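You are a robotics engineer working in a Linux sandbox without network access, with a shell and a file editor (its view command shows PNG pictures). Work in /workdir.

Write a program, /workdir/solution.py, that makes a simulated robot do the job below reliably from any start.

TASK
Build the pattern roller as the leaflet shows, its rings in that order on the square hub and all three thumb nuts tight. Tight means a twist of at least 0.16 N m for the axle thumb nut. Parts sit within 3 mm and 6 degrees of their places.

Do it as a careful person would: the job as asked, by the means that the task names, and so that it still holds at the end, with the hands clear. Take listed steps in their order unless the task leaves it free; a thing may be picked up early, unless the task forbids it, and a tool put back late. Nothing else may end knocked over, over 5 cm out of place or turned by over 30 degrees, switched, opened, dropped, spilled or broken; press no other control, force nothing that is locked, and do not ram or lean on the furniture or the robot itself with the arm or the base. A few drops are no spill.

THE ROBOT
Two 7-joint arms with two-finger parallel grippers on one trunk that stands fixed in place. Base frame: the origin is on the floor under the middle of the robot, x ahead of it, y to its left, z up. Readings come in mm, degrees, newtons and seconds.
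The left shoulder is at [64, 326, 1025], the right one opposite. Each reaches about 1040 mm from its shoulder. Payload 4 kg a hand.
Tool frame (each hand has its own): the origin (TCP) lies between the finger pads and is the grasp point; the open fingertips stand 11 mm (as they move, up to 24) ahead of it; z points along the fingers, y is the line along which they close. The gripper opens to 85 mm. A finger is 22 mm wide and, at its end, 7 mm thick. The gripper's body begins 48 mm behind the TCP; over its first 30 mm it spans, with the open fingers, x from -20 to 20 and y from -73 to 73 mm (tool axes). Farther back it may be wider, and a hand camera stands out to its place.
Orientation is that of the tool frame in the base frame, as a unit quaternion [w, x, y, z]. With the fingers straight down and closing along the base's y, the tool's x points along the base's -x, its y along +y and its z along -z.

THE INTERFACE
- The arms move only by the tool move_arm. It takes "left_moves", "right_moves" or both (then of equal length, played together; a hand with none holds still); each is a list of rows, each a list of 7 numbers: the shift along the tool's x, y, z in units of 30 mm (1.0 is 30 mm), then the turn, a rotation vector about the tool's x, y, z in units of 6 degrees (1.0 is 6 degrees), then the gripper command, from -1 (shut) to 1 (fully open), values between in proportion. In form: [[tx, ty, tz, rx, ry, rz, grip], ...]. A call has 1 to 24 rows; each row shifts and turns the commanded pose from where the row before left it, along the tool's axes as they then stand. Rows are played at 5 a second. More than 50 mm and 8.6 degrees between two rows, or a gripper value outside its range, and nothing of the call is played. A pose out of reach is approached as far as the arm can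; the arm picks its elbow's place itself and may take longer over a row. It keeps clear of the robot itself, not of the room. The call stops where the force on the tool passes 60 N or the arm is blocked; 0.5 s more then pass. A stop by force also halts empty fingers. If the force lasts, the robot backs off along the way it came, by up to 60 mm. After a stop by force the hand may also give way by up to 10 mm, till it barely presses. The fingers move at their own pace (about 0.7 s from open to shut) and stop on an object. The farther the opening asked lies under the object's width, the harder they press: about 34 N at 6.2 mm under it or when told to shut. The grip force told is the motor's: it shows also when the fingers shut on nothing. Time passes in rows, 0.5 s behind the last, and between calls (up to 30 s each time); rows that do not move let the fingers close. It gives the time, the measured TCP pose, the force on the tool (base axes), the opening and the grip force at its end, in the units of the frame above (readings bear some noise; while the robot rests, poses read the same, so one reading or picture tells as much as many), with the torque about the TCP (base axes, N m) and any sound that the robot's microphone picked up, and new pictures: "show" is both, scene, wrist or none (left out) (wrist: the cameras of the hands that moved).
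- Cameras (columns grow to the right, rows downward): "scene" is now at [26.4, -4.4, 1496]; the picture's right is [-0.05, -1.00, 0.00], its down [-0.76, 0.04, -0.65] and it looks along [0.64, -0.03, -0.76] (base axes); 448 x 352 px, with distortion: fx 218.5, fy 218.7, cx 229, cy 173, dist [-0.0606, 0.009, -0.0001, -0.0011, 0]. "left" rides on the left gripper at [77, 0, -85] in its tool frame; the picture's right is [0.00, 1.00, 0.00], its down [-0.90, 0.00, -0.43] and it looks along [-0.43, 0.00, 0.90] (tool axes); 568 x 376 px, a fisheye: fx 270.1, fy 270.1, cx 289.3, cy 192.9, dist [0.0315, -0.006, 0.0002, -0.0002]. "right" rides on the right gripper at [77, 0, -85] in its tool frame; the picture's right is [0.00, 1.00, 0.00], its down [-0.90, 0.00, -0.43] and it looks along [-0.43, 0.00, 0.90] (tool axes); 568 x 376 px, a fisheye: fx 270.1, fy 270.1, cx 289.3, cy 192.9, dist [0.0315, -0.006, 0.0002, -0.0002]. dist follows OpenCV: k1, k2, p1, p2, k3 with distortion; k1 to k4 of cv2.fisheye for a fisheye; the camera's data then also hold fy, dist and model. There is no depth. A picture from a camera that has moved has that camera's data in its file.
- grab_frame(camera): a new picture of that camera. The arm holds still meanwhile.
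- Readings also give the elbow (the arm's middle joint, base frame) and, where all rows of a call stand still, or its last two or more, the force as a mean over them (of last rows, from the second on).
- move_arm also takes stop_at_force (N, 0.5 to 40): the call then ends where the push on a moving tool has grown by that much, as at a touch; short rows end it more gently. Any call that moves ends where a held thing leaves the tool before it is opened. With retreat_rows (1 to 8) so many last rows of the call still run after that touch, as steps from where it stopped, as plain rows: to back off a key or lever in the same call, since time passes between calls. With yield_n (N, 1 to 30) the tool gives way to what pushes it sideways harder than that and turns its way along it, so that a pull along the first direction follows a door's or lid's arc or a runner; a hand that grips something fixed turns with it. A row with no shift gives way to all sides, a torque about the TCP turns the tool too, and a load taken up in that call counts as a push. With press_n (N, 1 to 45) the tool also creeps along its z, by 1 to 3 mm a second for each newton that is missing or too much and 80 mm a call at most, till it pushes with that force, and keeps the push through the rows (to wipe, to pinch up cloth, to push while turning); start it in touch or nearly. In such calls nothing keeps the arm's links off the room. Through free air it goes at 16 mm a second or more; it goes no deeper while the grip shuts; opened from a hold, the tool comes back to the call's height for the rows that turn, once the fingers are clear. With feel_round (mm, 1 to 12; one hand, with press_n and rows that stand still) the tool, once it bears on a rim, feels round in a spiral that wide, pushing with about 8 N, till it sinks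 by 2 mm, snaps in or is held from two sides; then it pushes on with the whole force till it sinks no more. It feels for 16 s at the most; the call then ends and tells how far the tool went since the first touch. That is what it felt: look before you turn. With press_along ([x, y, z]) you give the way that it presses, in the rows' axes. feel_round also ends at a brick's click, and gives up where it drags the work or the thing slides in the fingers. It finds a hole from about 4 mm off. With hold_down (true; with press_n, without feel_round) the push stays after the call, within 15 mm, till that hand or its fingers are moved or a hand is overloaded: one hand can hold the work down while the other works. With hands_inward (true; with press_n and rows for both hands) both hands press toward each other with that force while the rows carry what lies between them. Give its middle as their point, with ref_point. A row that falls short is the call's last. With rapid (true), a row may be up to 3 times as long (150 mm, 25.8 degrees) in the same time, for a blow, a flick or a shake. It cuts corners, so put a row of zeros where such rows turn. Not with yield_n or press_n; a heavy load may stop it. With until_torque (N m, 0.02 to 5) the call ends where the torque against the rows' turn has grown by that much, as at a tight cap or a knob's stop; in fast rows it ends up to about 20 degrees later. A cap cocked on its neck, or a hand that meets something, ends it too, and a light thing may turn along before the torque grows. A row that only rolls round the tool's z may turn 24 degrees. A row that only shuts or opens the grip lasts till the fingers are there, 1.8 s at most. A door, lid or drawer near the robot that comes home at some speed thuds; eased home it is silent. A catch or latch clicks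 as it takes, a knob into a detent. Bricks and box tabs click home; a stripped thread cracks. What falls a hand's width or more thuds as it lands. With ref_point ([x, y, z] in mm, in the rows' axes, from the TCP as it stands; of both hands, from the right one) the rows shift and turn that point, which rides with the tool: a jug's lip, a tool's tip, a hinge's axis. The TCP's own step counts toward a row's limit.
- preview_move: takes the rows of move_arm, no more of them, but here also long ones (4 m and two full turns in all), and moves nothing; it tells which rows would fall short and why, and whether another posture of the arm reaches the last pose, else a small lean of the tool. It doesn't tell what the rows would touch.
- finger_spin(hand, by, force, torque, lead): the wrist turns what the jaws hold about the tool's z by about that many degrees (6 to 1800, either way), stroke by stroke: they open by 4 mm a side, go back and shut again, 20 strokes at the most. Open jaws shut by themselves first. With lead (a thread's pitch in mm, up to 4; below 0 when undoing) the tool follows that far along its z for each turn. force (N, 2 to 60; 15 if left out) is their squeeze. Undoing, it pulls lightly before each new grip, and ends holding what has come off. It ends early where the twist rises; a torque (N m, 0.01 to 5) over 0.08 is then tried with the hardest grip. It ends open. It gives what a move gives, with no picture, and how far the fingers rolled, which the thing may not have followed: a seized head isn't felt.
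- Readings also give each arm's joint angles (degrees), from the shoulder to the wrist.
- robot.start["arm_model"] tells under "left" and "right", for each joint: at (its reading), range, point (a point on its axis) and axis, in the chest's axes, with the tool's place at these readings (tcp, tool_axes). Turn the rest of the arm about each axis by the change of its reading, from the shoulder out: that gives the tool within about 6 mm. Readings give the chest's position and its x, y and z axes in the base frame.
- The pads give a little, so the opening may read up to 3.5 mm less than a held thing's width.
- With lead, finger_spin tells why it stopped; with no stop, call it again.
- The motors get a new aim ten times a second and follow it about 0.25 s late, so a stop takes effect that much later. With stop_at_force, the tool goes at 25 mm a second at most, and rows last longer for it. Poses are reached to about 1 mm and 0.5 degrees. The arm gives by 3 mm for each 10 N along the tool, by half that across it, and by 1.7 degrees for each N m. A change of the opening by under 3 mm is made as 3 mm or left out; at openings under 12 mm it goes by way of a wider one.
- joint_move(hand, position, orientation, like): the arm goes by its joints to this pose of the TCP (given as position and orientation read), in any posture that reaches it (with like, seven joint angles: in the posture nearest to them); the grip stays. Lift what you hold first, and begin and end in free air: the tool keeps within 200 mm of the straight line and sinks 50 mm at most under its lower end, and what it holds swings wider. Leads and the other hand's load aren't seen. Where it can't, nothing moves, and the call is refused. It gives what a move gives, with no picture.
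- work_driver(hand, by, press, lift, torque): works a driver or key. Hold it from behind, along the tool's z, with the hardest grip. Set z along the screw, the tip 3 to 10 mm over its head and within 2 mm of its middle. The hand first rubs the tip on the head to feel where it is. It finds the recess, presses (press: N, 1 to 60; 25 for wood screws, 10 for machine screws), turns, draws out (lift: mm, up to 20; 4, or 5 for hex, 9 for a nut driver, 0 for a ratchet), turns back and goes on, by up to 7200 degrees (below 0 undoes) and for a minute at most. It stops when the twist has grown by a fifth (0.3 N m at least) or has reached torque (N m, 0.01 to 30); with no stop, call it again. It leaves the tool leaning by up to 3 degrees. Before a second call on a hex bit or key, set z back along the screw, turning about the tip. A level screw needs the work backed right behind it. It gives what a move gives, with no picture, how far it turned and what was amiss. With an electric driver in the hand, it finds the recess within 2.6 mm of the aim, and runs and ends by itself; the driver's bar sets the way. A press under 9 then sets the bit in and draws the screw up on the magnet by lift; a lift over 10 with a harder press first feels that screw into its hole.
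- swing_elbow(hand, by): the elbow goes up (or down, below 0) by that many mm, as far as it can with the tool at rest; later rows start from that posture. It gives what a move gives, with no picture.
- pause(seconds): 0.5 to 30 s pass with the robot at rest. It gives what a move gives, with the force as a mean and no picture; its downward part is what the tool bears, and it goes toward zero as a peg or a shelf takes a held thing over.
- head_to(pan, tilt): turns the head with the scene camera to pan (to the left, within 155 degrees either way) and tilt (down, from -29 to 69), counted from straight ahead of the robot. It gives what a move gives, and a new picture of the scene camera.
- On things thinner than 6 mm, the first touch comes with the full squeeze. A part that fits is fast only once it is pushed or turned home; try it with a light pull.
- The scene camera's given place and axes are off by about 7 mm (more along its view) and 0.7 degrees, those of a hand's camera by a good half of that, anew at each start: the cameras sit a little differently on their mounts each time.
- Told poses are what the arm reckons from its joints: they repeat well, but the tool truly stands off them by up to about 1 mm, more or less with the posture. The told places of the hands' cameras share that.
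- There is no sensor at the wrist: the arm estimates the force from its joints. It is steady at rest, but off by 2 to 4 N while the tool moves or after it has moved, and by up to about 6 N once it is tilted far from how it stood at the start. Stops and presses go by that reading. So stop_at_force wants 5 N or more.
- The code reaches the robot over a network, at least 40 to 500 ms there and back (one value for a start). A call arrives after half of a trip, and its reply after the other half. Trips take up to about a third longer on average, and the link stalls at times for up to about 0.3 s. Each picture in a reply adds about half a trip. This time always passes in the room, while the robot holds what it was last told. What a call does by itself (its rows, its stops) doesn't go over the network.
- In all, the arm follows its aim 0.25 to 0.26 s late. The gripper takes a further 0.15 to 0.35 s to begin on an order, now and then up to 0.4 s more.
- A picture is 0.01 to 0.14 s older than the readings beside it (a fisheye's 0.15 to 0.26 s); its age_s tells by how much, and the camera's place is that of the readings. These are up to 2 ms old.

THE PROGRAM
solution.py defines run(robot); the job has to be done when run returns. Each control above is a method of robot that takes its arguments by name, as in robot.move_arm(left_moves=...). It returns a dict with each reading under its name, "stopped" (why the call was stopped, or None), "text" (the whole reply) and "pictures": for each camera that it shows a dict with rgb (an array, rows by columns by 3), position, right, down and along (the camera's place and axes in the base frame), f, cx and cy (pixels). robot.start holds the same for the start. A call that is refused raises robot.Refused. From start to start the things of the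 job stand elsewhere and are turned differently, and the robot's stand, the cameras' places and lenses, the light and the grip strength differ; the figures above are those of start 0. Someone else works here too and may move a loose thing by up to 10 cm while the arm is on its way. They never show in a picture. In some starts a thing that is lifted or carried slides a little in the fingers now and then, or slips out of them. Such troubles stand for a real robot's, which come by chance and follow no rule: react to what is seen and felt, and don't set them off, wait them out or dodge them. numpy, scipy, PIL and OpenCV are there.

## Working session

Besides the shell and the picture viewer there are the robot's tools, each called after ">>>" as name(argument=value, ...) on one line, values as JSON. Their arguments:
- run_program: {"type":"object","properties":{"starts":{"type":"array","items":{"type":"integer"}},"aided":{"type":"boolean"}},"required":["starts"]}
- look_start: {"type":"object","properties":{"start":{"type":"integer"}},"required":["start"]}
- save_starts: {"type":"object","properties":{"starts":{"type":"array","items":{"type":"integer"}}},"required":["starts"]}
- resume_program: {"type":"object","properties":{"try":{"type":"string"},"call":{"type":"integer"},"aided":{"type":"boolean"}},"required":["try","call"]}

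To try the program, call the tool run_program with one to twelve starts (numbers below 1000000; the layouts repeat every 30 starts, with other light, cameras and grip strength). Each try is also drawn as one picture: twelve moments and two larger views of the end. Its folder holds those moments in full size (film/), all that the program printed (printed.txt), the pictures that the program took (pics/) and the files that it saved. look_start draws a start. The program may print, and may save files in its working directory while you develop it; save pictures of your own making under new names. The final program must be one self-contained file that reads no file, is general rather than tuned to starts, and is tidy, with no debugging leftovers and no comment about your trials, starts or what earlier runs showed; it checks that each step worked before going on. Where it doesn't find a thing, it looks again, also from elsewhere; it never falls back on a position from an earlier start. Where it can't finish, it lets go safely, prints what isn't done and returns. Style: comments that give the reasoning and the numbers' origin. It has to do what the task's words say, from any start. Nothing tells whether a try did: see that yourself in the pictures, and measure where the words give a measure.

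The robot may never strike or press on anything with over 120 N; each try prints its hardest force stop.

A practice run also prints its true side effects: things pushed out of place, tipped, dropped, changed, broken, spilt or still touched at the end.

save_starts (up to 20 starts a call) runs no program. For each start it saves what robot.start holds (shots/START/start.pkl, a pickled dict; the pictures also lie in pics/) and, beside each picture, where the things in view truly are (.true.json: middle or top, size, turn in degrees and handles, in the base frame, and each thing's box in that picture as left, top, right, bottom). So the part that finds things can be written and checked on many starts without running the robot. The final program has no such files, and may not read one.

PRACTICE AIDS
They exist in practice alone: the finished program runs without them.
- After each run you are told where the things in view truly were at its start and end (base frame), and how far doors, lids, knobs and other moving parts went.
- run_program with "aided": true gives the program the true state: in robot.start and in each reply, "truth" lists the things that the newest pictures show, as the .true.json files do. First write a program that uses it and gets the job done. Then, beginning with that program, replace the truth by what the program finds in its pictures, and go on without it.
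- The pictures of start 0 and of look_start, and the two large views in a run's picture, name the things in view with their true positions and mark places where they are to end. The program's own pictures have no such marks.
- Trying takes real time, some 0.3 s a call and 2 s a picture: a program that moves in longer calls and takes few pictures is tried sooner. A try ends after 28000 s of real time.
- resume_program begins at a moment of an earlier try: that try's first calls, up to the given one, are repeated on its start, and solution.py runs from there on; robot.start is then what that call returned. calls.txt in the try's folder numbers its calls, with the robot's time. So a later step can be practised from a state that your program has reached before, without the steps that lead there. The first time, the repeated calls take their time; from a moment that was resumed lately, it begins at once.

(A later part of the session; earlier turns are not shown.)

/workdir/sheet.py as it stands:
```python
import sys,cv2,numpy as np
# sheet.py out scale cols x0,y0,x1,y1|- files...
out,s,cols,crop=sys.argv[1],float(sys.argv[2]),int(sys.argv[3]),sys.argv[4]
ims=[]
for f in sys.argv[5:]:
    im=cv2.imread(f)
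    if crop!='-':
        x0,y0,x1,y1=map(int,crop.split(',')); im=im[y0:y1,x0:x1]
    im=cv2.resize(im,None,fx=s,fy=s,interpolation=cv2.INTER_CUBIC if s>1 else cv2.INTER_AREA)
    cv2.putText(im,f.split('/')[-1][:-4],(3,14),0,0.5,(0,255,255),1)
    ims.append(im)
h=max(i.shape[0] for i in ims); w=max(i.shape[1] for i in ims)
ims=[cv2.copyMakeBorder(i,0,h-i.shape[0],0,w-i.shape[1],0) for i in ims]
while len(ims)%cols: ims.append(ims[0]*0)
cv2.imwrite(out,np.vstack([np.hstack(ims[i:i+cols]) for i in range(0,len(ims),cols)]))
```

```bash
cd /workdir; F=($(ls runs/006_start0/pics/*_left.png | tail -n +2)); echo ${F[@]}; python3 sheet.py v/a.png 2.0 3 150,60,430,300 ${F[@]:0:9}; python3 - <<'E'
import cv2,glob
f=sorted(glob.glob('/workdir/runs/006_start0/pics/*_left.png'))[10]
cv2.imwrite('/workdir/v/b.png',cv2.resize(cv2.imread(f),None,fx=2.6,fy=2.6,interpolation=cv2.INTER_CUBIC))
E
```

```text
runs/006_start0/pics/008_left.png runs/006_start0/pics/010_left.png runs/006_start0/pics/011_left.png runs/006_start0/pics/012_left.png runs/006_start0/pics/014_left.png runs/006_start0/pics/015_left.png runs/006_start0/pics/017_left.png runs/006_start0/pics/018_left.png runs/006_start0/pics/020_left.png runs/006_start0/pics/025_left.png runs/006_start0/pics/027_left.png runs/006_start0/pics/029_left.png runs/006_start0/pics/030_left.png runs/006_start0/pics/032_left.png runs/006_start0/pics/033_left.png runs/006_start0/pics/035_left.png runs/006_start0/pics/037_left.png
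```

View /workdir/v/a.png

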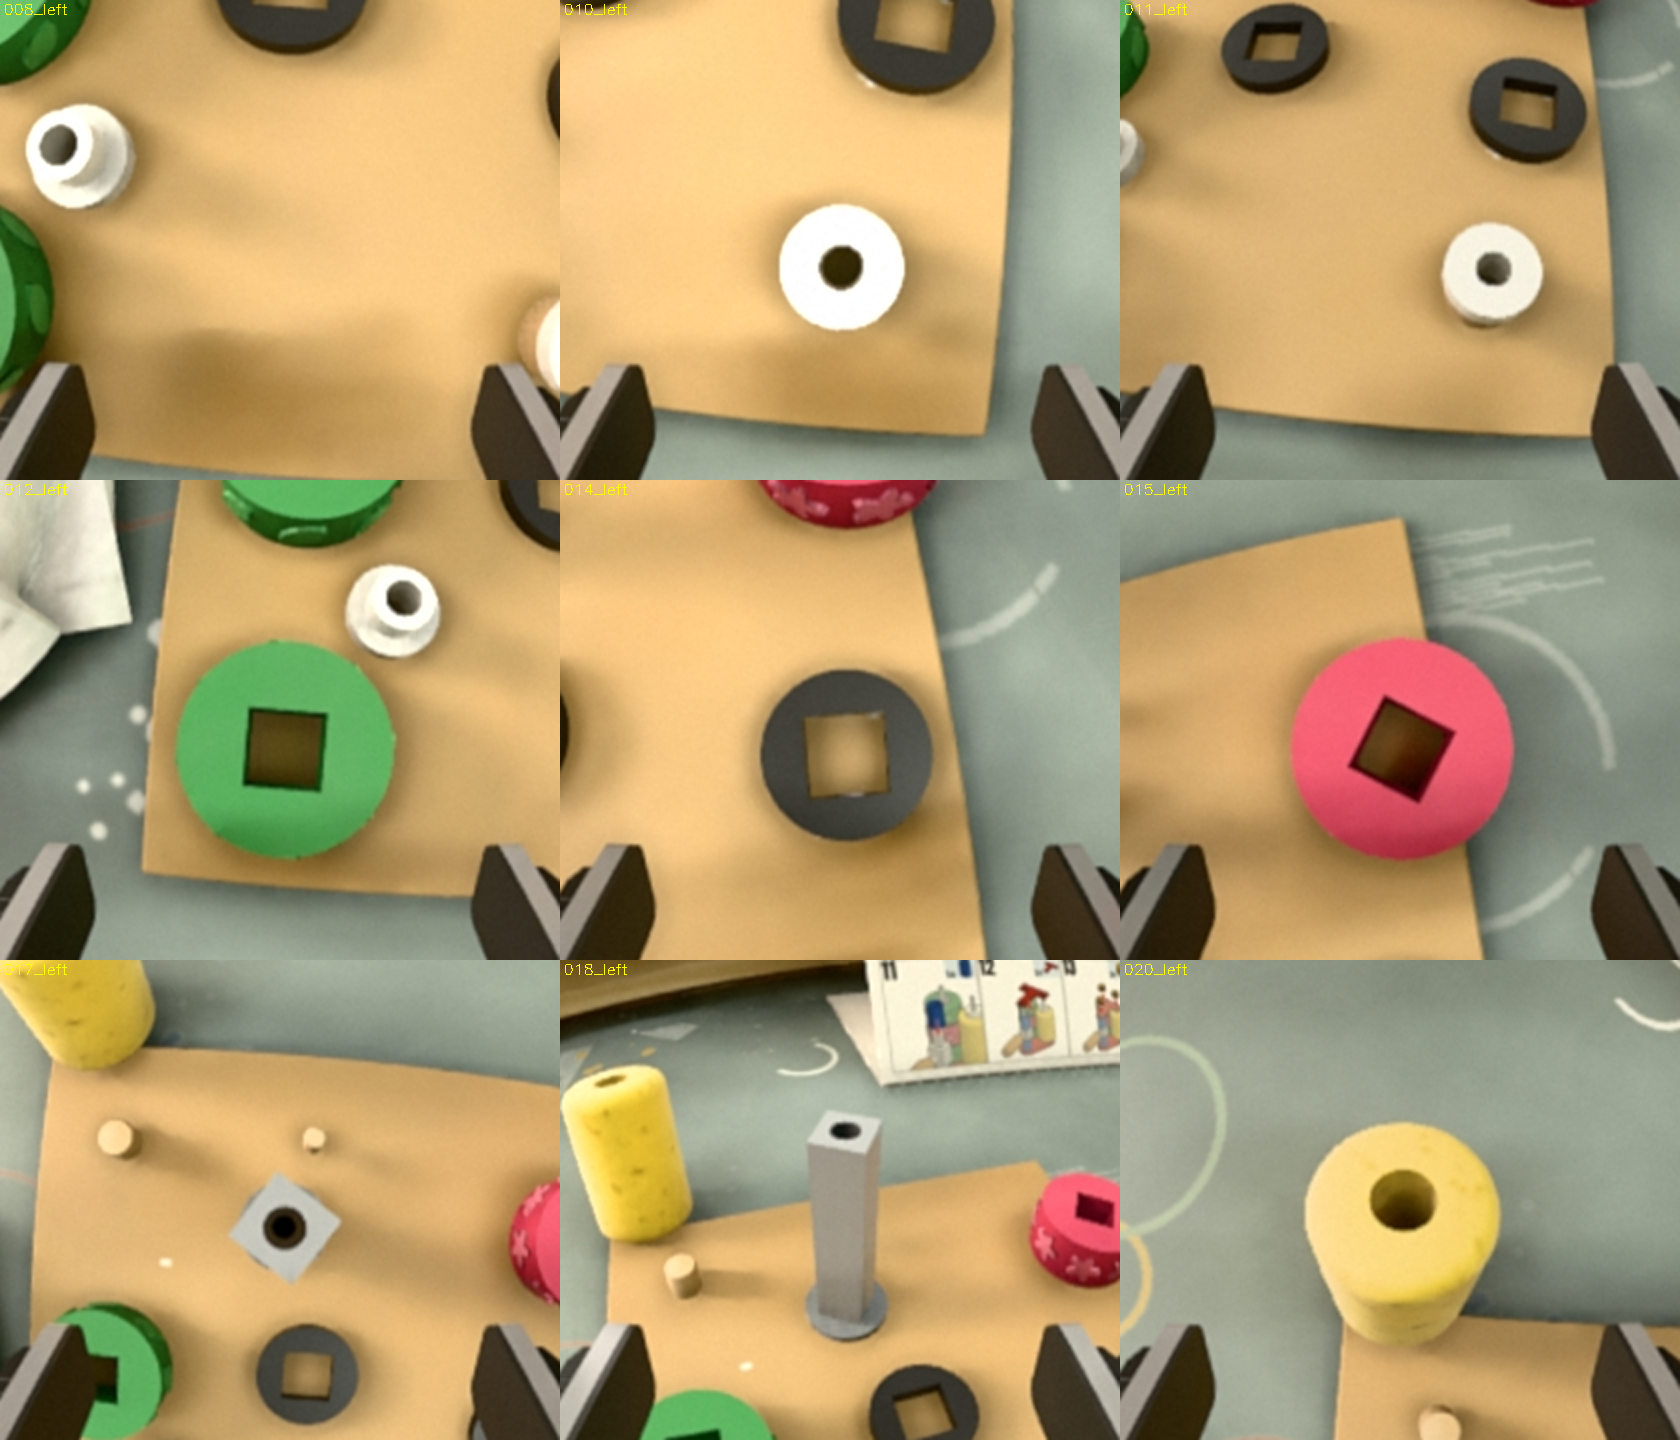

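View /workdir/v/b.png

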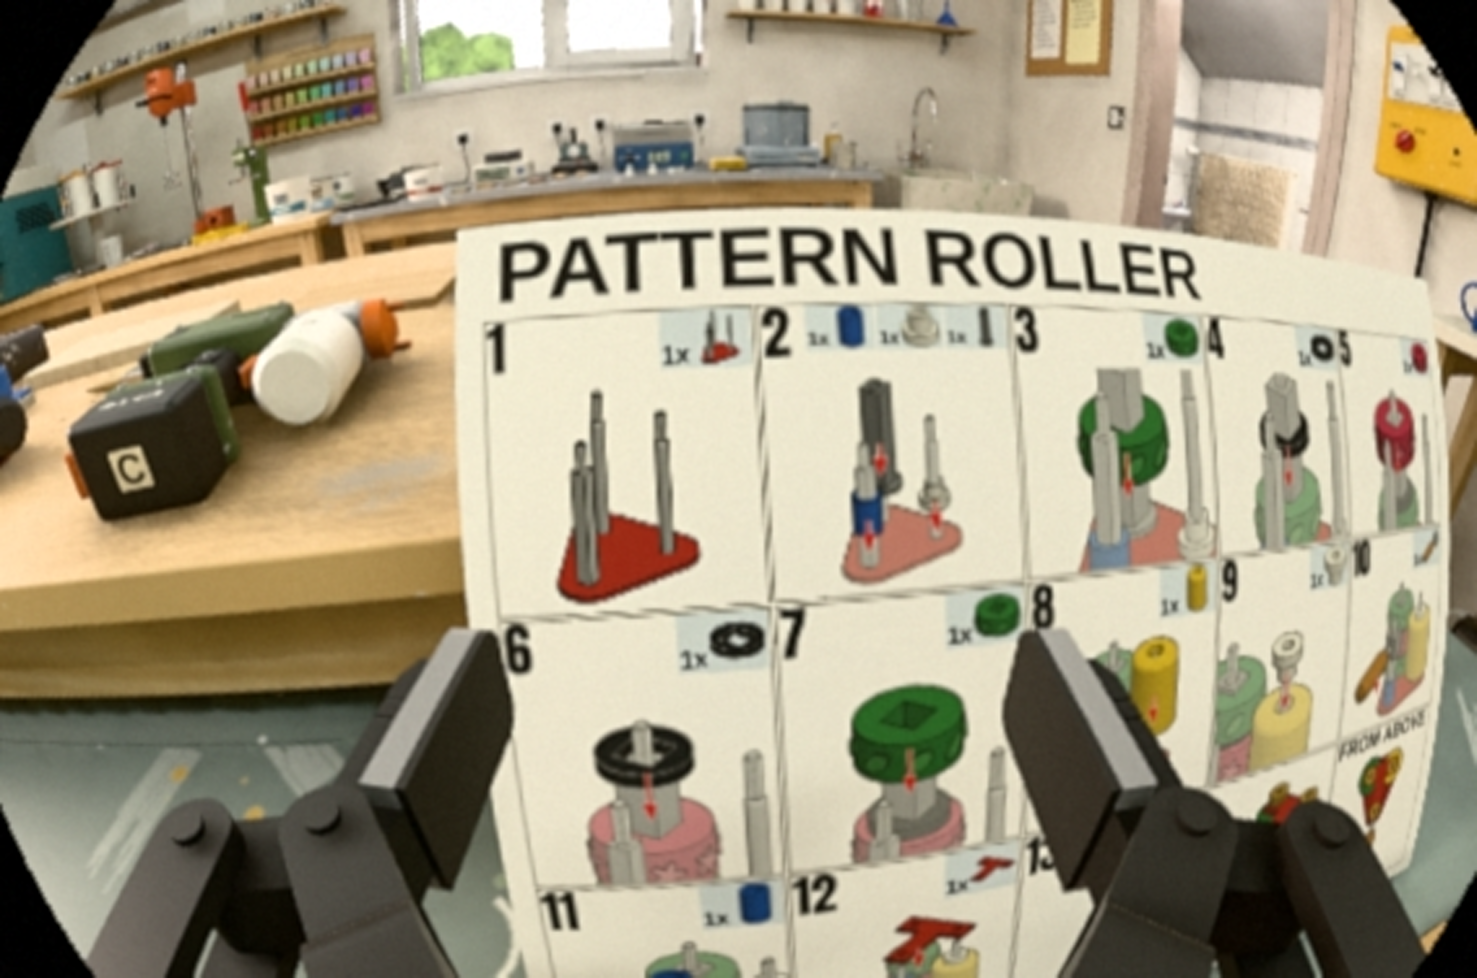

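```bash
cd /workdir; cat > dev.py <<'E'
import pickle,numpy as np,cv2,sys
from scipy.spatial.transform import Rotation as Rot
np.set_printoptions(precision=2,suppress=True,linewidth=200)
def q2R(q): return Rot.from_quat([q[1],q[2],q[3],q[0]]).as_matrix()
def load(run):
    start,log=pickle.load(open(f'/workdir/runs/{run}/log.pkl','rb'))
    out=[];last=dict(start);tag=''
    for h in('left','right'):
        out.append(dict(hand=h,pic=start['pictures'][h],r=start,tag='start',i=0))
    for i,(n,k,r) in enumerate(log):
        if n=='mark': tag=k; continue
        if 'left_position' in r: last=r
        for h,p in r.get('pictures',{}).items():
            out.append(dict(hand=h,pic=p,r=last,tag=tag,i=i,truth=r.get('truth'))); tag=''
    return out
E
python3 - <<'E'
import sys; sys.path.insert(0,'/workdir')
from dev import *
for e in load('006_start0'):
    h=e['hand'];r=e['r'];c=e['pic'];R=q2R(r[h+'_orientation'])
    C=np.array([c['right'],c['down'],c['along']]).T
    print(h,e['tag'],R.T@(c['position']-r[h+'_position']),np.degrees(Rot.from_matrix(R.T@C@Rot.from_euler('zy',[90,-25.5],degrees=True).as_matrix().T).as_rotvec()),c['age_s'])
E
```

```text
left start [ 76.63  -0.77 -84.85] [-0.05  0.05 -0.05] 0.198
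right start [ 77.63   0.44 -84.46] [-0.02  0.1  -0.06] 0.242
left bush [ 77.1    0.9  -84.98] [ 0.02  0.01 -0.05] 0.23
left bush2 [ 77.13   0.8  -84.66] [ 0.02 -0.1  -0.07] 0.198
left bushes [ 77.36   0.82 -84.81] [-0.03 -0.    0.03] 0.225
left leaf [ 77.15   0.6  -84.69] [ 0.05  0.02 -0.08] 0.218
left spacer [ 76.96   0.81 -84.65] [ 0.07  0.01 -0.07] 0.219
left flower [ 77.46   0.32 -84.59] [-0.07 -0.01 -0.04] 0.217
left hub [ 77.1    0.76 -85.04] [ 0.02  0.06 -0.04] 0.218
left hub [ 77.74   0.73 -84.36] [-0.   -0.08  0.02] 0.216
left foam [ 76.76   0.62 -84.64] [-0.09  0.02 -0.04] 0.217
left  [ 77.36   0.84 -84.3 ] [-0.05 -0.13 -0.02] 0.217
left cal [ 77.01   0.6  -85.03] [-0.01 -0.   -0.05] 0.219
left cal [ 76.53   0.31 -85.58] [0.02 0.01 0.01] 0.212
left cal [ 77.66  -0.16 -84.56] [-0.07  0.01 -0.04] 0.213
left cal [ 77.73  -0.31 -84.6 ] [-0.04 -0.   -0.01] 0.201
left cal [ 77.27   0.66 -84.61] [ 0.05 -0.01 -0.04] 0.216
left cal [ 77.27   0.58 -84.32] [-0.04 -0.06  0.  ] 0.206
left cal [ 77.43   0.62 -84.22] [ 0.    0.03 -0.07] 0.23
right cal [ 75.84  -0.32 -84.46] [ 0.05 -0.01  0.07] 0.223
right cal [ 76.62  -0.81 -84.37] [-0.02 -0.02  0.03] 0.226
right cal [ 75.78   0.65 -84.31] [ 0.08 -0.01 -0.05] 0.23
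right cal [ 77.25  -1.24 -84.  ] [-0.05  0.07 -0.03] 0.228
right cal [ 76.14  -0.49 -83.9 ] [-0.07 -0.05  0.01] 0.232
right cal [ 75.96  -0.2  -84.98] [ 0.01 -0.06  0.03] 0.248
right cal [ 75.76  -0.75 -84.64] [-0.    0.03 -0.  ] 0.228
right  [ 75.8   -0.27 -84.2 ] [-0.   -0.    0.06] 0.248
right  [ 75.9   -0.52 -84.4 ] [ 0.02  0.02 -0.03] 0.249
right  [ 75.9   -0.52 -84.4 ] [ 0.02  0.02 -0.03] 0.243
right  [ 75.9   -0.62 -84.4 ] [ 0.02  0.03 -0.03] 0.246
right  [ 75.9   -0.52 -84.4 ] [ 0.02  0.02 -0.03] 0.249
```

```bash
cd /workdir; cat > ba.py <<'E'
from dev import *
from scipy.optimize import least_squares
from scipy.sparse import lil_matrix
def proj(c,X):  # camera coords -> px
    r=np.hypot(X[...,0],X[...,1])+1e-9; t=np.arctan2(r,X[...,2]); k=c['dist']; t2=t*t
    td=t*(1+t2*(k[0]+t2*(k[1]+t2*(k[2]+t2*k[3]))))
    return np.stack([c['cx']+c['f']*td*X[...,0]/r,c['cy']+c['f']*td*X[...,1]/r],-1)
def unproj(c,uv):
    x=(uv[...,0]-c['cx'])/c['f'];y=(uv[...,1]-c['cy'])/c['f'];td=np.hypot(x,y)+1e-9;t=td.copy();k=c['dist']
    for i in range(8):
        t2=t*t;t=td/(1+t2*(k[0]+t2*(k[1]+t2*(k[2]+t2*k[3]))))
    return np.stack([np.sin(t)*x/td,np.sin(t)*y/td,np.cos(t)],-1)
NOM=np.array([[0,1,0],[-.90259,0,-.43051],[-.43051,0,.90259]]).T
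def campose(e,mode):
    c=e['pic'];h=e['hand']
    if mode=='cam':
        C=np.array([c['right'],c['down'],c['along']]).T; U,_,V=np.linalg.svd(C); return np.array(c['position']),U@V
    R=q2R(e['r'][h+'_orientation']); return e['r'][h+'_position']+R@[77,0,-85],R@NOM
def ortho(e,z,x0,y0,n,s,pose):
    g=np.stack(np.meshgrid(x0+s*np.arange(n),y0+s*np.arange(n),indexing='ij'),-1); P=np.dstack([g,np.full((n,n),z)])
    uv=proj(e['pic'],(P-pose[0])@pose[1]).astype(np.float32)
    return cv2.remap(e['pic']['rgb'],uv[...,0],uv[...,1],cv2.INTER_CUBIC),uv
if __name__=='__main__':
  for hand,(x0,y0) in (('left',(420,-60)),('right',(420,-400))):
    E=[e for e in load('006_start0') if e['hand']==hand and e['tag']=='cal']
    # track corners of view 0 in ortho images
    n=520
    O=[ortho(e,740,x0,y0,n,1.0,campose(e,'cam')) for e in E]
    cv2.imwrite(f'v/o_{hand}.png',np.vstack([np.hstack([o[0] for o in O[:3]]),np.hstack([o[0] for o in O[3:6]])])[...,::-1])
E
python3 ba.py
```

```text
(no output)
```

View /workdir/v/o_right.png

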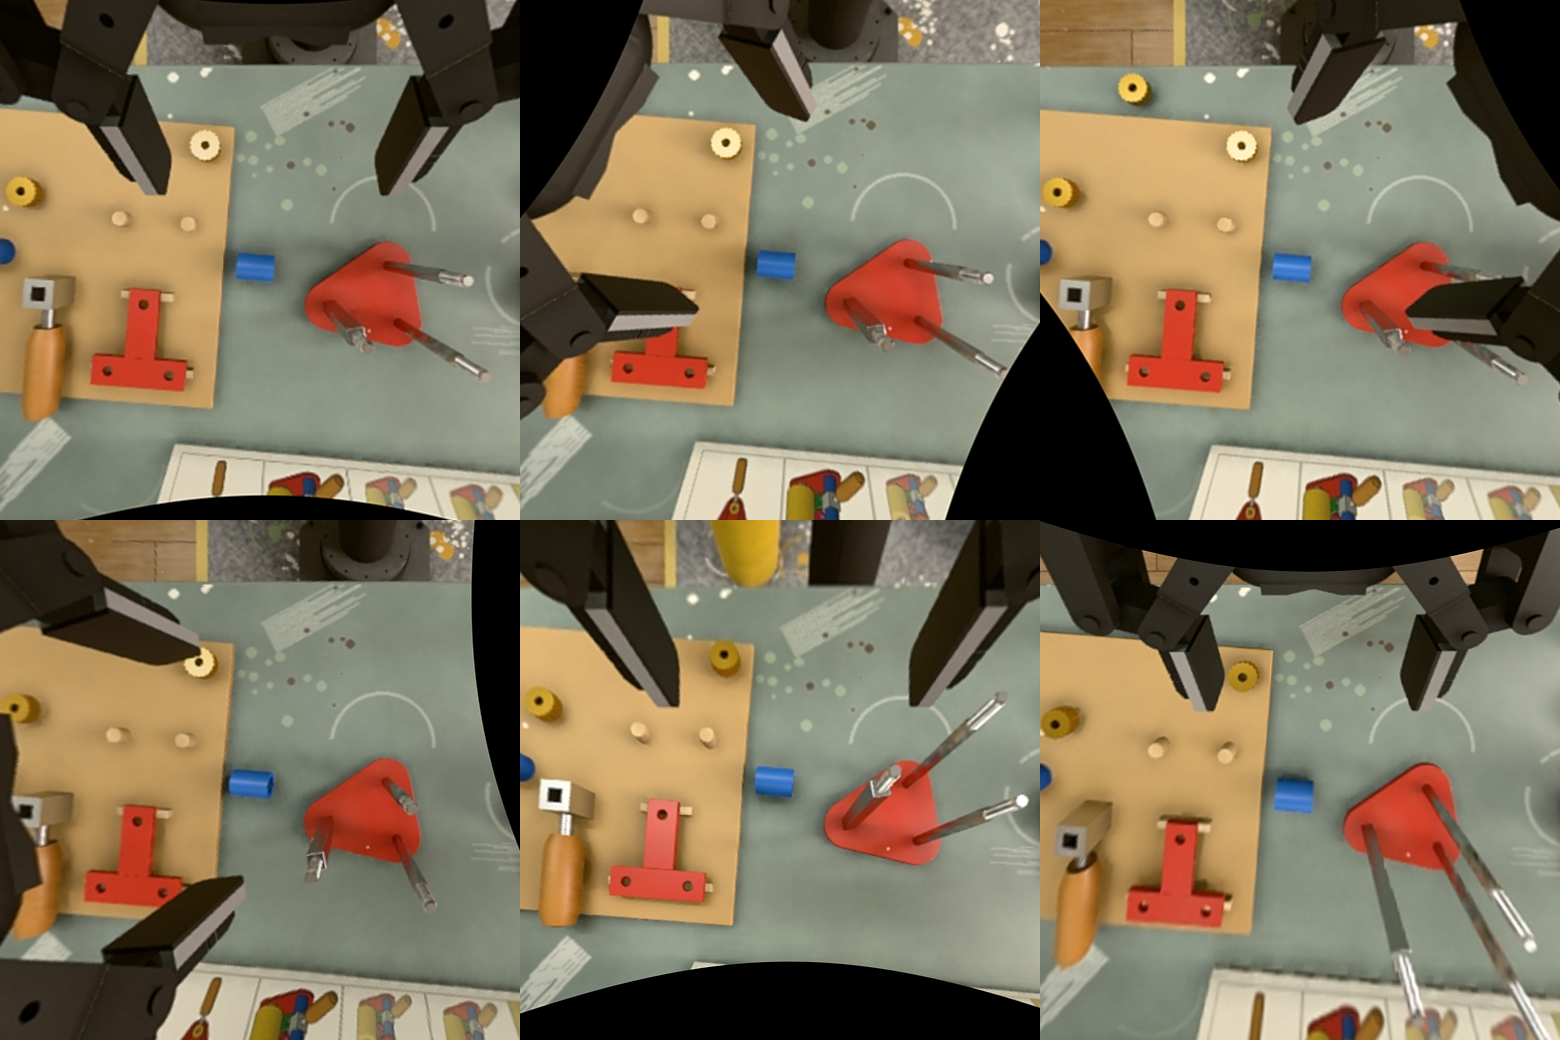

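```bash
cd /workdir; cat > ba2.py <<'E'
from ba import *
def tracks(E,x0,y0,n=520):
    O=[ortho(e,740,x0,y0,n,1.0,campose(e,'cam')) for e in E]
    G=[]
    for o in O:
        g=np.log(o[0].astype(np.float32).mean(2)+10); G.append(cv2.GaussianBlur(g,(0,0),0.8)-cv2.GaussianBlur(g,(0,0),6))
    im=O[0][0].astype(np.float32); m=((im[...,1]>im[...,0])&(im[...,1]>im[...,2])&(im.mean(2)>60)).astype(np.uint8)
    m=cv2.erode(cv2.morphologyEx(m,cv2.MORPH_CLOSE,np.ones((11,11))),np.ones((21,21)))
    pts=cv2.goodFeaturesToTrack(G[0],120,0.01,8,mask=m,blockSize=7)[:,0].round().astype(int)
    obs=[];P=[]
    for x,y in pts:
        if min(x,y)<25 or max(x,y)>n-26: continue
        T=G[0][y-10:y+11,x-10:x+11]; o=[]
        for k,g in enumerate(G):
            s=cv2.matchTemplate(g[y-22:y+23,x-22:x+23],T,cv2.TM_CCOEFF_NORMED); _,v,_,(a,b)=cv2.minMaxLoc(s)
            if v<0.85 or min(a,b)<1 or max(a,b)>23: continue
            dx=0.5*(s[b,a-1]-s[b,a+1])/(s[b,a-1]-2*v+s[b,a+1]); dy=0.5*(s[b-1,a]-s[b+1,a])/(s[b-1,a]-2*v+s[b+1,a])
            X=np.array([x0+y+b-12+dy,y0+x+a-12+dx,740]); p,C=campose(E[k],'cam')
            o.append((len(P),k,proj(E[k]['pic'],(X-p)@C)))
        if len(o)>=4: obs+=o;P.append([x0+y,y0+x,740.])
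    return np.array(P),obs
def solve(E,P,obs,mode,sp,sr,intr=False):
    pi=np.array([o[0] for o in obs]);ki=np.array([o[1] for o in obs]);uv=np.array([o[2] for o in obs])
    poses=[campose(e,mode) for e in E];K=len(E)
    def f(x):
        off=x[:6];d=x[10:10+6*K].reshape(K,6);X=np.c_[x[10+6*K:].reshape(-1,2),np.full(len(P),740+x[6])]
        c=dict(E[0]['pic']); c['f']=c['f']+x[7]; c['cx']+=x[8]; c['cy']+=x[9]
        ps=np.array([p+C@(off[:3]+d[k,:3]) for k,(p,C) in enumerate(poses)]);Cs=np.array([C@Rot.from_rotvec(np.radians(off[3:]+d[k,3:])).as_matrix() for k,(p,C) in enumerate(poses)])
        r=proj(c,np.einsum('ni,nij->nj',X[pi]-ps[ki],Cs[ki]))-uv
        return np.r_[r.ravel()/0.15,(d/np.r_[[sp]*3,[sr]*3]).ravel(),x[6]/1,x[7:10]/(3 if intr else .001)]
    x=np.r_[np.zeros(10+6*K),P[:,:2].ravel()]
    s=least_squares(f,x,loss='soft_l1')
    r=f(s.x)[:2*len(obs)]*.15
    cov=np.linalg.inv(s.jac.T@s.jac)
    print(mode,sp,'off',s.x[:10],'sd',np.sqrt(np.diag(cov))[:10],'med',np.median(abs(r)).round(3),'cost',round(s.cost))
    print(s.x[10:10+6*K].reshape(K,6).std(0))
    return s.x
if __name__=='__main__':
  for hand,(x0,y0) in (('left',(420,-60)),('right',(420,-400))):
    E=[e for e in load('006_start0') if e['hand']==hand and e['tag']=='cal']
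    P,obs=tracks(E,x0,y0); print(hand,len(P),len(obs))
    for mode in('cam','tool'):
        solve(E,P,obs,mode,0.01,0.001); solve(E,P,obs,mode,0.4,0.06)
    solve(E,P,obs,'cam',0.4,0.06,True)
E
python3 ba2.py
```

```text
left 12 74
cam 0.01 off [ 1.35 -0.63 98.02 -0.01 -0.73 -0.21  0.71  0.    0.   -0.  ] sd [0.2  0.22 7.5  0.06 0.05 0.11 0.11 0.   0.   0.  ] med 0.087 cost 131
[0. 0. 0. 0. 0. 0.]
cam 0.4 off [  0.97  -0.2  101.55   0.13  -0.62   0.26   0.41   0.     0.    -0.  ] sd [ 0.41  0.42 45.13  0.1   0.09  0.19  0.62  0.    0.    0.  ] med 0.067 cost 81
[0.12 0.18 0.26 0.04 0.01 0.11]
tool 0.01 off [ 0.26 -0.98 89.19 -0.04 -0.47 -0.36  0.79  0.    0.   -0.  ] sd [0.22 0.26 7.5  0.06 0.05 0.09 0.12 0.   0.   0.  ] med 0.119 cost 112
[0. 0. 0. 0. 0. 0.]
tool 0.4 off [  0.8   -0.52 100.01   0.09  -0.59   0.13   0.33   0.     0.    -0.  ] sd [ 0.41  0.42 43.59  0.1   0.1   0.19  0.58  0.    0.    0.  ] med 0.066 cost 82
[0.17 0.16 0.23 0.03 0.01 0.12]
cam 0.4 off [  0.91  -0.54 112.86   0.49  -0.36   0.22   0.48   2.99   1.19  -2.07] sd [ 0.49  0.49 41.13  0.3   0.34  0.2   0.59  1.54  1.84  1.63] med 0.056 cost 77
[0.13 0.17 0.27 0.02 0.02 0.12]
right 34 202
cam 0.01 off [ 0.88  1.88 62.01 -0.03  0.05  0.22 -0.7   0.   -0.   -0.  ] sd [0.13 0.13 5.44 0.03 0.03 0.05 0.05 0.   0.   0.  ] med 0.066 cost 208
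[0.26 0.01 0.   0.   0.   0.  ]
cam 0.4 off [ 1.15  1.88 73.79 -0.03  0.01  0.19 -0.72  0.   -0.    0.  ] sd [ 0.44  0.38 60.47  0.05  0.05  0.1   0.55  0.    0.    0.  ] med 0.04 cost 73
[0.3  0.13 0.27 0.03 0.02 0.03]
tool 0.01 off [ 0.99  1.95 19.23 -0.05  0.06  0.25  0.41  0.   -0.   -0.  ] sd [0.18 0.16 6.95 0.03 0.03 0.06 0.07 0.   0.   0.  ] med 0.091 cost 228
[0.22 0.01 0.   0.   0.   0.  ]
tool 0.4 off [ 1.06  1.8  71.97 -0.06  0.03  0.27 -0.02  0.   -0.    0.  ] sd [ 0.43  0.34 57.79  0.05  0.05  0.1   0.52  0.    0.    0.  ] med 0.039 cost 74
[0.29 0.15 0.36 0.03 0.02 0.04]
cam 0.4 off [ 1.14  1.94 72.23 -0.12 -0.06  0.19 -0.69  0.31 -0.36  0.48] sd [ 0.44  0.4  59.92  0.14  0.12  0.1   0.56  0.71  0.57  0.69] med 0.041 cost 72
[0.3  0.12 0.26 0.03 0.02 0.04]
```

```bash
cd /workdir; cat > ba3.py <<'E'
from ba2 import *
for hand,(x0,y0) in (('left',(420,-60)),('right',(420,-400))):
    A=[e for e in load('006_start0') if e['hand']==hand]
    E=[e for e in A if e['tag']=='cal']+[e for e in A if e['tag'] in('start','spacer','flower','hub','bush2')]+([A[-1]] if hand=='right' else [])
    P,obs=tracks(E,x0,y0); print(hand,len(P),len(obs),np.bincount([o[1] for o in obs]))
    for mode in('cam','tool'):
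        solve(E,P,obs,mode,0.4,0.06)
    solve(E,P,obs,'cam',0.4,0.06,True)
E
python3 ba3.py
```

```text
left 13 116 [13 10 12 12 13  9  8  3  4  4  9 13  6]
cam 0.4 off [ 0.27  0.14  7.2   0.22 -0.43  0.09  0.24  0.    0.   -0.  ] sd [0.4  0.39 0.73 0.07 0.06 0.12 0.54 0.   0.   0.  ] med 0.085 cost 194
[0.19 0.24 0.31 0.05 0.09 0.08]
tool 0.4 off [ 0.05 -0.03  7.71  0.21 -0.39  0.03  0.36  0.    0.   -0.  ] sd [0.41 0.39 0.74 0.07 0.06 0.12 0.56 0.   0.   0.  ] med 0.084 cost 197
[0.17 0.26 0.37 0.04 0.09 0.09]
cam 0.4 off [ 0.03  0.06  4.03  0.24 -0.32 -0.05  0.74  3.56  0.36 -0.27] sd [0.5  0.5  0.98 0.21 0.23 0.12 0.6  0.67 1.3  1.12] med 0.086 cost 179
[0.17 0.31 0.29 0.04 0.07 0.08]
right 37 274 [37 33 22 30 34 32 23 32 31]
cam 0.4 off [ 1.51  2.16 -4.69 -0.04 -0.01  0.2  -0.54  0.   -0.    0.  ] sd [0.27 0.27 0.8  0.04 0.04 0.08 0.47 0.   0.   0.  ] med 0.045 cost 161
[0.36 0.1  0.26 0.03 0.03 0.03]
tool 0.4 off [ 1.4   2.01 -4.37 -0.06  0.03  0.25  0.18  0.   -0.    0.  ] sd [0.28 0.28 0.82 0.04 0.04 0.08 0.47 0.   0.   0.  ] med 0.045 cost 163
[0.33 0.14 0.37 0.04 0.04 0.04]
cam 0.4 off [ 1.45  2.23 -4.77 -0.12 -0.08  0.2  -0.53  0.15 -0.4   0.47] sd [0.29 0.3  0.91 0.11 0.1  0.08 0.49 0.54 0.51 0.53] med 0.048 cost 160
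[0.35 0.1  0.25 0.03 0.03 0.04]
```

```bash
cd /workdir; cat > src/00_head.py <<'E'
import numpy as np
import cv2
from scipy.spatial.transform import Rotation
E
cat > src/10_geom.py <<'E'


# ---------------------------------------------------------------- poses (4 x 4, mm and degrees)

EX, EY, EZ = np.eye(3)


def turn(vector):
    """Rotation matrix of a rotation vector in degrees."""
    return cv2.Rodrigues(np.radians(np.asarray(vector, float)))[0]


def turn_vector(R):
    return np.degrees(Rotation.from_matrix(R).as_rotvec())


def pose(p=(0, 0, 0), R=np.eye(3)):
    T = np.eye(4)
    T[:3, :3], T[:3, 3] = R, p
    return T


def inv(T):
    return pose(-T[:3, 3] @ T[:3, :3], T[:3, :3].T)


def apply(T, points):
    return np.asarray(points, float) @ T[:3, :3].T + T[:3, 3]


def shift(x=0.0, y=0.0, z=0.0):
    return pose((x, y, z))


def spin(degrees, axis=EZ):
    return pose(R=turn(degrees * axis))


def norm(v):
    return float(np.linalg.norm(v))


def unit(v):
    return np.asarray(v, float) / (norm(v) + 1e-12)


def wrap(angle, period=360.0):
    return (angle + period / 2) % period - period / 2


def heading(v):
    return float(np.degrees(np.arctan2(v[1], v[0])))


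def angle_between(a, b):
    return float(np.degrees(np.arccos(np.clip(unit(a) @ unit(b), -1, 1))))


def tip_onto(a, b):
    """The smallest rotation that takes direction a to direction b."""
    axis = np.cross(a, b)
    if norm(axis) < 1e-9:
        axis = np.cross(a, EX if abs(a[0]) < 0.9 else EY)
    return turn(unit(axis) * angle_between(a, b))


def about(point, R):
    """The motion that turns things by R about a point."""
    return pose(point - R @ point, R)


# ---------------------------------------------------------------- shapes

def circle(radius, x=0.0, y=0.0, sides=40):
    a = np.arange(sides) * 2 * np.pi / sides
    return np.c_[x + radius * np.cos(a), y + radius * np.sin(a)]


def rectangle(x0, x1, y0, y1):
    return np.array([[x0, y0], [x1, y0], [x1, y1], [x0, y1]], float)


def square(side, x=0.0, y=0.0):
    return rectangle(x - side / 2, x + side / 2, y - side / 2, y + side / 2)


class Solid:
    """A convex body between a lower and an upper outline (anticlockwise), or a hole of that form."""

    def __init__(self, outline, z0, z1, upper=None, place=np.eye(4), hole=False, drawn=True):
        upper = outline if upper is None else upper
        n = len(outline)
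        self.lo = apply(place, np.c_[outline, np.full(n, z0)])
        self.hi = apply(place, np.c_[upper, np.full(n, z1)])
        self.hole, self.drawn = hole, drawn
        sides = np.cross(np.roll(self.lo, -1, 0) - self.lo, self.hi - self.lo)
        sides /= np.linalg.norm(sides, axis=1, keepdims=True)
        self.normals = np.vstack([sides, -place[:3, 2], place[:3, 2]])
        self.offsets = np.sum(self.normals * np.vstack([self.lo, self.lo[0], self.hi[0]]), 1)
        corners = np.vstack([self.lo, self.hi])
        self.middle = corners.mean(0)
        self.radius = np.linalg.norm(corners - self.middle, axis=1).max()

    def edges(self):
        """Each edge as start, end and the normals of the two faces that meet in it."""
        n = len(self.lo)
        for i in range(n):
            j = (i + 1) % n
            side = self.normals[i]
            if self.hole:
                yield self.lo[i], self.lo[j], self.normals[n], self.normals[n]
                yield self.hi[i], self.hi[j], self.normals[n + 1], self.normals[n + 1]
            else:
                yield self.lo[i], self.lo[j], self.normals[n], side
                yield self.hi[i], self.hi[j], self.normals[n + 1], side
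                yield self.lo[j], self.hi[j], side, self.normals[j]

    def distance(self, points):
        """Signed distance to the surface; near corners it errs on the small, safe side."""
        return (points @ self.normals.T - self.offsets).max(-1)

    def hides(self, eye, points, margin):
        """Which points this body, grown by the margin, covers as seen from the eye."""
        room = self.offsets + margin - self.normals @ eye
        rate = (points - eye) @ self.normals.T
        t = room / np.where(np.abs(rate) < 1e-9, 1e-9, rate)
        enter = np.where(rate <= -1e-9, t, 0.0).max(1)
        leave = np.where(rate > -1e-9, t, 1.0).min(1)
        return enter < np.minimum(leave, 1.0)


class Shape:
    """Solids and holes, with points along all edges that a picture could show."""

    def __init__(self, *solids, spacing=1.2):
        self.solids = [s for s in solids if not s.hole]
        rows = []
        for number, solid in enumerate(solids):
            for a, b, n1, n2 in solid.edges() if solid.drawn else ():
                count = max(1, int(norm(b - a) / spacing))
                for t in (np.arange(count) + 0.5) / count:
                    rows.append(np.r_[a + t * (b - a), unit(b - a), n1, n2, solid.hole, number])
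        rows = np.array(rows).reshape(-1, 14)
        # Edges that touch or lie inside another solid are not on the surface's outline.
        for number, solid in enumerate(solids):
            if not solid.hole and solid.drawn:
                buried = solid.distance(rows[:, :3] + 0.3 * (rows[:, 6:9] + rows[:, 9:12])) < -0.05
                rows = rows[~buried | (rows[:, 13] == number) | (rows[:, 12] > 0)]
        self.points, self.tangents, self.n1, self.n2 = np.split(rows[:, :12], 4, axis=1)
        self.on_hole, self.owner = rows[:, 12] > 0, rows[:, 13].astype(int)
        self.crease = self.on_hole | (np.sum(self.n1 * self.n2, 1) < 0.7)
        self.corners = np.vstack([np.vstack([s.lo, s.hi]) for s in self.solids])
        self.middle = (self.corners.min(0) + self.corners.max(0)) / 2
        self.radius = np.linalg.norm(self.corners - self.middle, axis=1).max()

    def distance(self, points):
        return np.min([s.distance(points) for s in self.solids], 0)

    def hides(self, eye, points, margin):
        hidden = np.zeros(len(points), bool)
        for solid in self.solids:
            hidden |= solid.hides(eye, points, margin)
        return hidden

    def seen(self, eye):
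        """Numbers of the edge points that show from the eye: outlines and creases, unless covered."""
        view = eye - self.points
        front1, front2 = np.sum(view * self.n1, 1) > 0, np.sum(view * self.n2, 1) > 0
        index = np.flatnonzero((front1 != front2) | (front1 & self.crease))
        return index[~self.hides(eye, self.points[index], -0.25)]
E
cat > src/20_cam.py <<'E'


# ---------------------------------------------------------------- hand cameras

class View:
    """One fisheye picture with the camera's pose (x right, y down, z along)."""

    def __init__(self, picture, mount):
        self.rgb = np.asarray(picture["rgb"], np.float32)
        self.f = np.array([picture["f"], picture.get("fy", picture["f"])], float)
        self.centre = np.array([picture["cx"], picture["cy"]], float)
        self.dist = np.asarray(picture["dist"], float)
        u, _, v = np.linalg.svd(np.array([picture["right"], picture["down"], picture["along"]], float).T)
        self.told = pose(picture["position"], u @ v)
        self.pose = self.told @ mount
        self.smooth = cv2.GaussianBlur(self.rgb, (0, 0), 0.7)

    def stretch(self, angle):
        return 1 + np.polyval(np.r_[self.dist[3::-1], 0.0], angle * angle)

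    def pixels_of(self, local):
        r = np.hypot(local[..., 0], local[..., 1]) + 1e-9
        angle = np.arctan2(r, local[..., 2])
        return self.centre + self.f * local[..., :2] * (angle * self.stretch(angle) / r)[..., None]

    def pixels(self, points):
        return self.pixels_of(apply(inv(self.pose), points))

    def rays(self, pixels):
        xy = (np.asarray(pixels, float) - self.centre) / self.f
        r = np.hypot(xy[..., 0], xy[..., 1]) + 1e-9
        angle = r
        for _ in range(6):
            angle = r / self.stretch(angle)
        local = np.concatenate([xy * (np.sin(angle) / r)[..., None], np.cos(angle)[..., None]], -1)
        return local @ self.pose[:3, :3].T

    def on_level(self, pixels, z):
        rays = self.rays(pixels)
        eye = self.pose[:3, 3]
        return eye + rays * ((z - eye[2]) / np.minimum(rays[..., 2:], -1e-3))

    def inside(self, pixels, border=4):
        """The lens's image circle ends about 295 px from the middle."""
        size = np.array(self.rgb.shape[1::-1])
        return (np.all((pixels > border) & (pixels < size - 1 - border), -1)
                & (np.linalg.norm(pixels - self.centre, axis=-1) < 1.06 * self.f[0]))


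def sample(image, pixels):
    grid = np.asarray(pixels, np.float32).reshape(len(pixels), -1, 2)
    values = cv2.remap(image, grid, None, cv2.INTER_LINEAR, borderMode=cv2.BORDER_REPLICATE)
    return values.reshape(pixels.shape[:-1] + image.shape[2:])


def edge_points(view, shape, relative, covers=()):
    """The shape's visible edge points, their pixels and their normals in the picture.

    relative is the shape's pose in the camera's frame; covers are (shape, pose) pairs, likewise.
    """
    index = shape.seen(inv(relative)[:3, 3])
    local = apply(relative, shape.points[index])
    pixels = view.pixels_of(local)
    along = view.pixels_of(local + 0.1 * shape.tangents[index] @ relative[:3, :3].T) - pixels
    length = np.linalg.norm(along, axis=1)
    # Edges that run nearly along the line of sight have no usable direction.
    keep = view.inside(pixels) & (length * np.linalg.norm(local, axis=1) > 0.03 * view.f[0])
    for other, place in covers:
        back = inv(place)
        keep &= ~other.hides(back[:3, 3], apply(back, local), 1.0)
    normals = along[keep][:, ::-1] * [1, -1] / length[keep, None]
    return index[keep], pixels[keep], normals


def edge_profile(view, pixels, normals, reach):
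    """Colour change per pixel across each edge, at half-pixel steps within the reach."""
    steps = np.arange(-2 * round(reach) - 2, 2 * round(reach) + 3) * 0.5
    along = normals[:, ::-1] * [1, -1]
    line = pixels[:, None] + steps[:, None] * normals[:, None]
    colour = sum(sample(view.smooth, line + k * along[:, None]) for k in (-1, 0, 1)) / 3
    return steps[1:-1], np.linalg.norm(colour[:, 2:] - colour[:, :-2], axis=2)


def find_edges(view, pixels, normals, reach):
    """Offset and strength of the most likely picture edge across each model edge point."""
    steps, change = edge_profile(view, pixels, normals, reach)
    middle = change[:, 1:-1]
    peak = (middle >= change[:, :-2]) & (middle > change[:, 2:])
    merit = peak * np.sqrt(middle) * np.exp(-0.5 * (steps[1:-1] / (0.7 * reach)) ** 2)
    best = merit.argmax(1) + 1
    rows = np.arange(len(best))
    a, b, c = change[rows, best - 1], change[rows, best], change[rows, best + 1]
    offset = steps[best] + 0.25 * np.clip((a - c) / np.minimum(a - 2 * b + c, -1e-6), -1, 1)
    return offset, np.where(merit.max(1) > 0, b, 0.0)


def fit_edges(layout, spread, reaches=(6, 4, 3, 2, 2), start=None):
    """Gauss-Newton fit of parameters x so that model edges lie on picture edges.

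    layout(x) lists (view, shape, pose in the camera's frame, covers); spread is each parameter's
    prior standard deviation about zero. Returns x and its covariance.
    """
    spread = np.asarray(spread, float)
    x = np.zeros(len(spread)) if start is None else np.array(start, float)
    information = np.diag(spread ** -2.0)
    for reach in reaches:
        now = layout(x)
        nudged = [layout(x + 0.01 * e) for e in np.eye(len(x))]
        slopes, offsets, weights = [], [], []
        for k, (view, shape, relative, covers) in enumerate(now):
            index, pixels, normals = edge_points(view, shape, relative, covers)
            if len(index) < 4:
                continue
            offset, strength = find_edges(view, pixels, normals, reach)
            moved = view.pixels_of(np.array([apply(n[k][2], shape.points[index]) for n in nudged]))
            slopes.append(np.sum((moved - pixels) * normals, 2).T / 0.01)
            offsets.append(offset)
            # Grain alone gives changes of 2 to 3 grey levels a pixel; real edges count fully from 15.
            weights.append(np.clip((strength - 3) / 12, 0, 1))
        if not slopes:
            break
        J, r, w = np.vstack(slopes), np.concatenate(offsets), np.concatenate(weights)
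        step = np.zeros(len(x))
        for width in np.geomspace(0.6 * reach, 0.2 * reach, 5):
            robust = w / (1 + ((r - J @ step) / width) ** 2) ** 2
            information = (J.T * robust) @ J + np.diag(spread ** -2.0)
            step = np.linalg.solve(information, J.T @ (robust * r) - x / spread ** 2)
        x = x + step
    return x, np.linalg.inv(information)


def nudge(x):
    """A small motion: three shifts and a rotation vector."""
    return pose(x[:3], turn(x[3:6]))
E
cat > lib.py <<'E'
import glob,pickle,sys
for _f in ('00_head','10_geom','20_cam'): exec(compile(open(f'/workdir/src/{_f}.py').read(),_f,'exec'))
from dev import load,q2R
def overlay(view,items,scale=4,pad=14,box=None,res=False):
    pts=[edge_points(view,s,r,c) for s,r,c in items]
    allp=np.vstack([p[1] for p in pts]+[np.zeros((0,2))])
    if box is None:
        if len(allp)==0: allp=np.array([[284,188.]])
        x0,y0=np.maximum(allp.min(0)-pad,0).astype(int); x1,y1=(allp.max(0)+pad).astype(int)
    else: x0,y0,x1,y1=box
    im=view.rgb[y0:y1,x0:x1,::-1].astype(np.uint8)
    if scale>20: scale=scale/max(im.shape[:2])
    im=cv2.resize(im,None,fx=scale,fy=scale,interpolation=cv2.INTER_CUBIC)
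    for p in allp: cv2.circle(im,tuple(np.round(((p-[x0,y0]+.5)*scale-.5)*16).astype(int)),int(12),(255,255,0),-1,cv2.LINE_AA,4)
    return im
def sheet(ims,cols,out):
    h=max(i.shape[0] for i in ims); w=max(i.shape[1] for i in ims)
    ims=[cv2.copyMakeBorder(i,0,h-i.shape[0],0,w-i.shape[1],0) for i in ims]
    while len(ims)%cols: ims.append(ims[0]*0)
    cv2.imwrite(out,np.vstack([np.hstack(ims[i:i+cols]) for i in range(0,len(ims),cols)]))
E
cat > pads.py <<'E'
from lib import *
NOM=pose([77,0,-85],np.array([[0,1,0],[-.90259,0,-.43051],[-.43051,0,.90259]]).T)
def tip(g): return 11+np.sqrt(57.5**2-(g/2-5.7)**2)-44
def pads(g,w=11,t=7.5,dz=0):
    z=tip(g)+dz
    return Shape(Solid(rectangle(-w,w,g/2,g/2+t),z-37.5,z),Solid(rectangle(-w,w,-g/2-t,-g/2),z-37.5,z))
if __name__=='__main__':
    A=[e for e in load('006_start0') if e['hand']=='right']
    x=np.array([1.5,2.1,-4.6,-.04,0,.2]); ims=[]
    for e in A[-5:]:
        v=View(e['pic'],nudge(x)); g=e['r']['right_finger_gap']
        ims.append(overlay(v,[(pads(g),inv(NOM@nudge(x)),())],scale=2.7,box=(140,190,440,376)))
    sheet(ims,2,'v/a.png')
E
python3 pads.py
```

```text
(no output)
```

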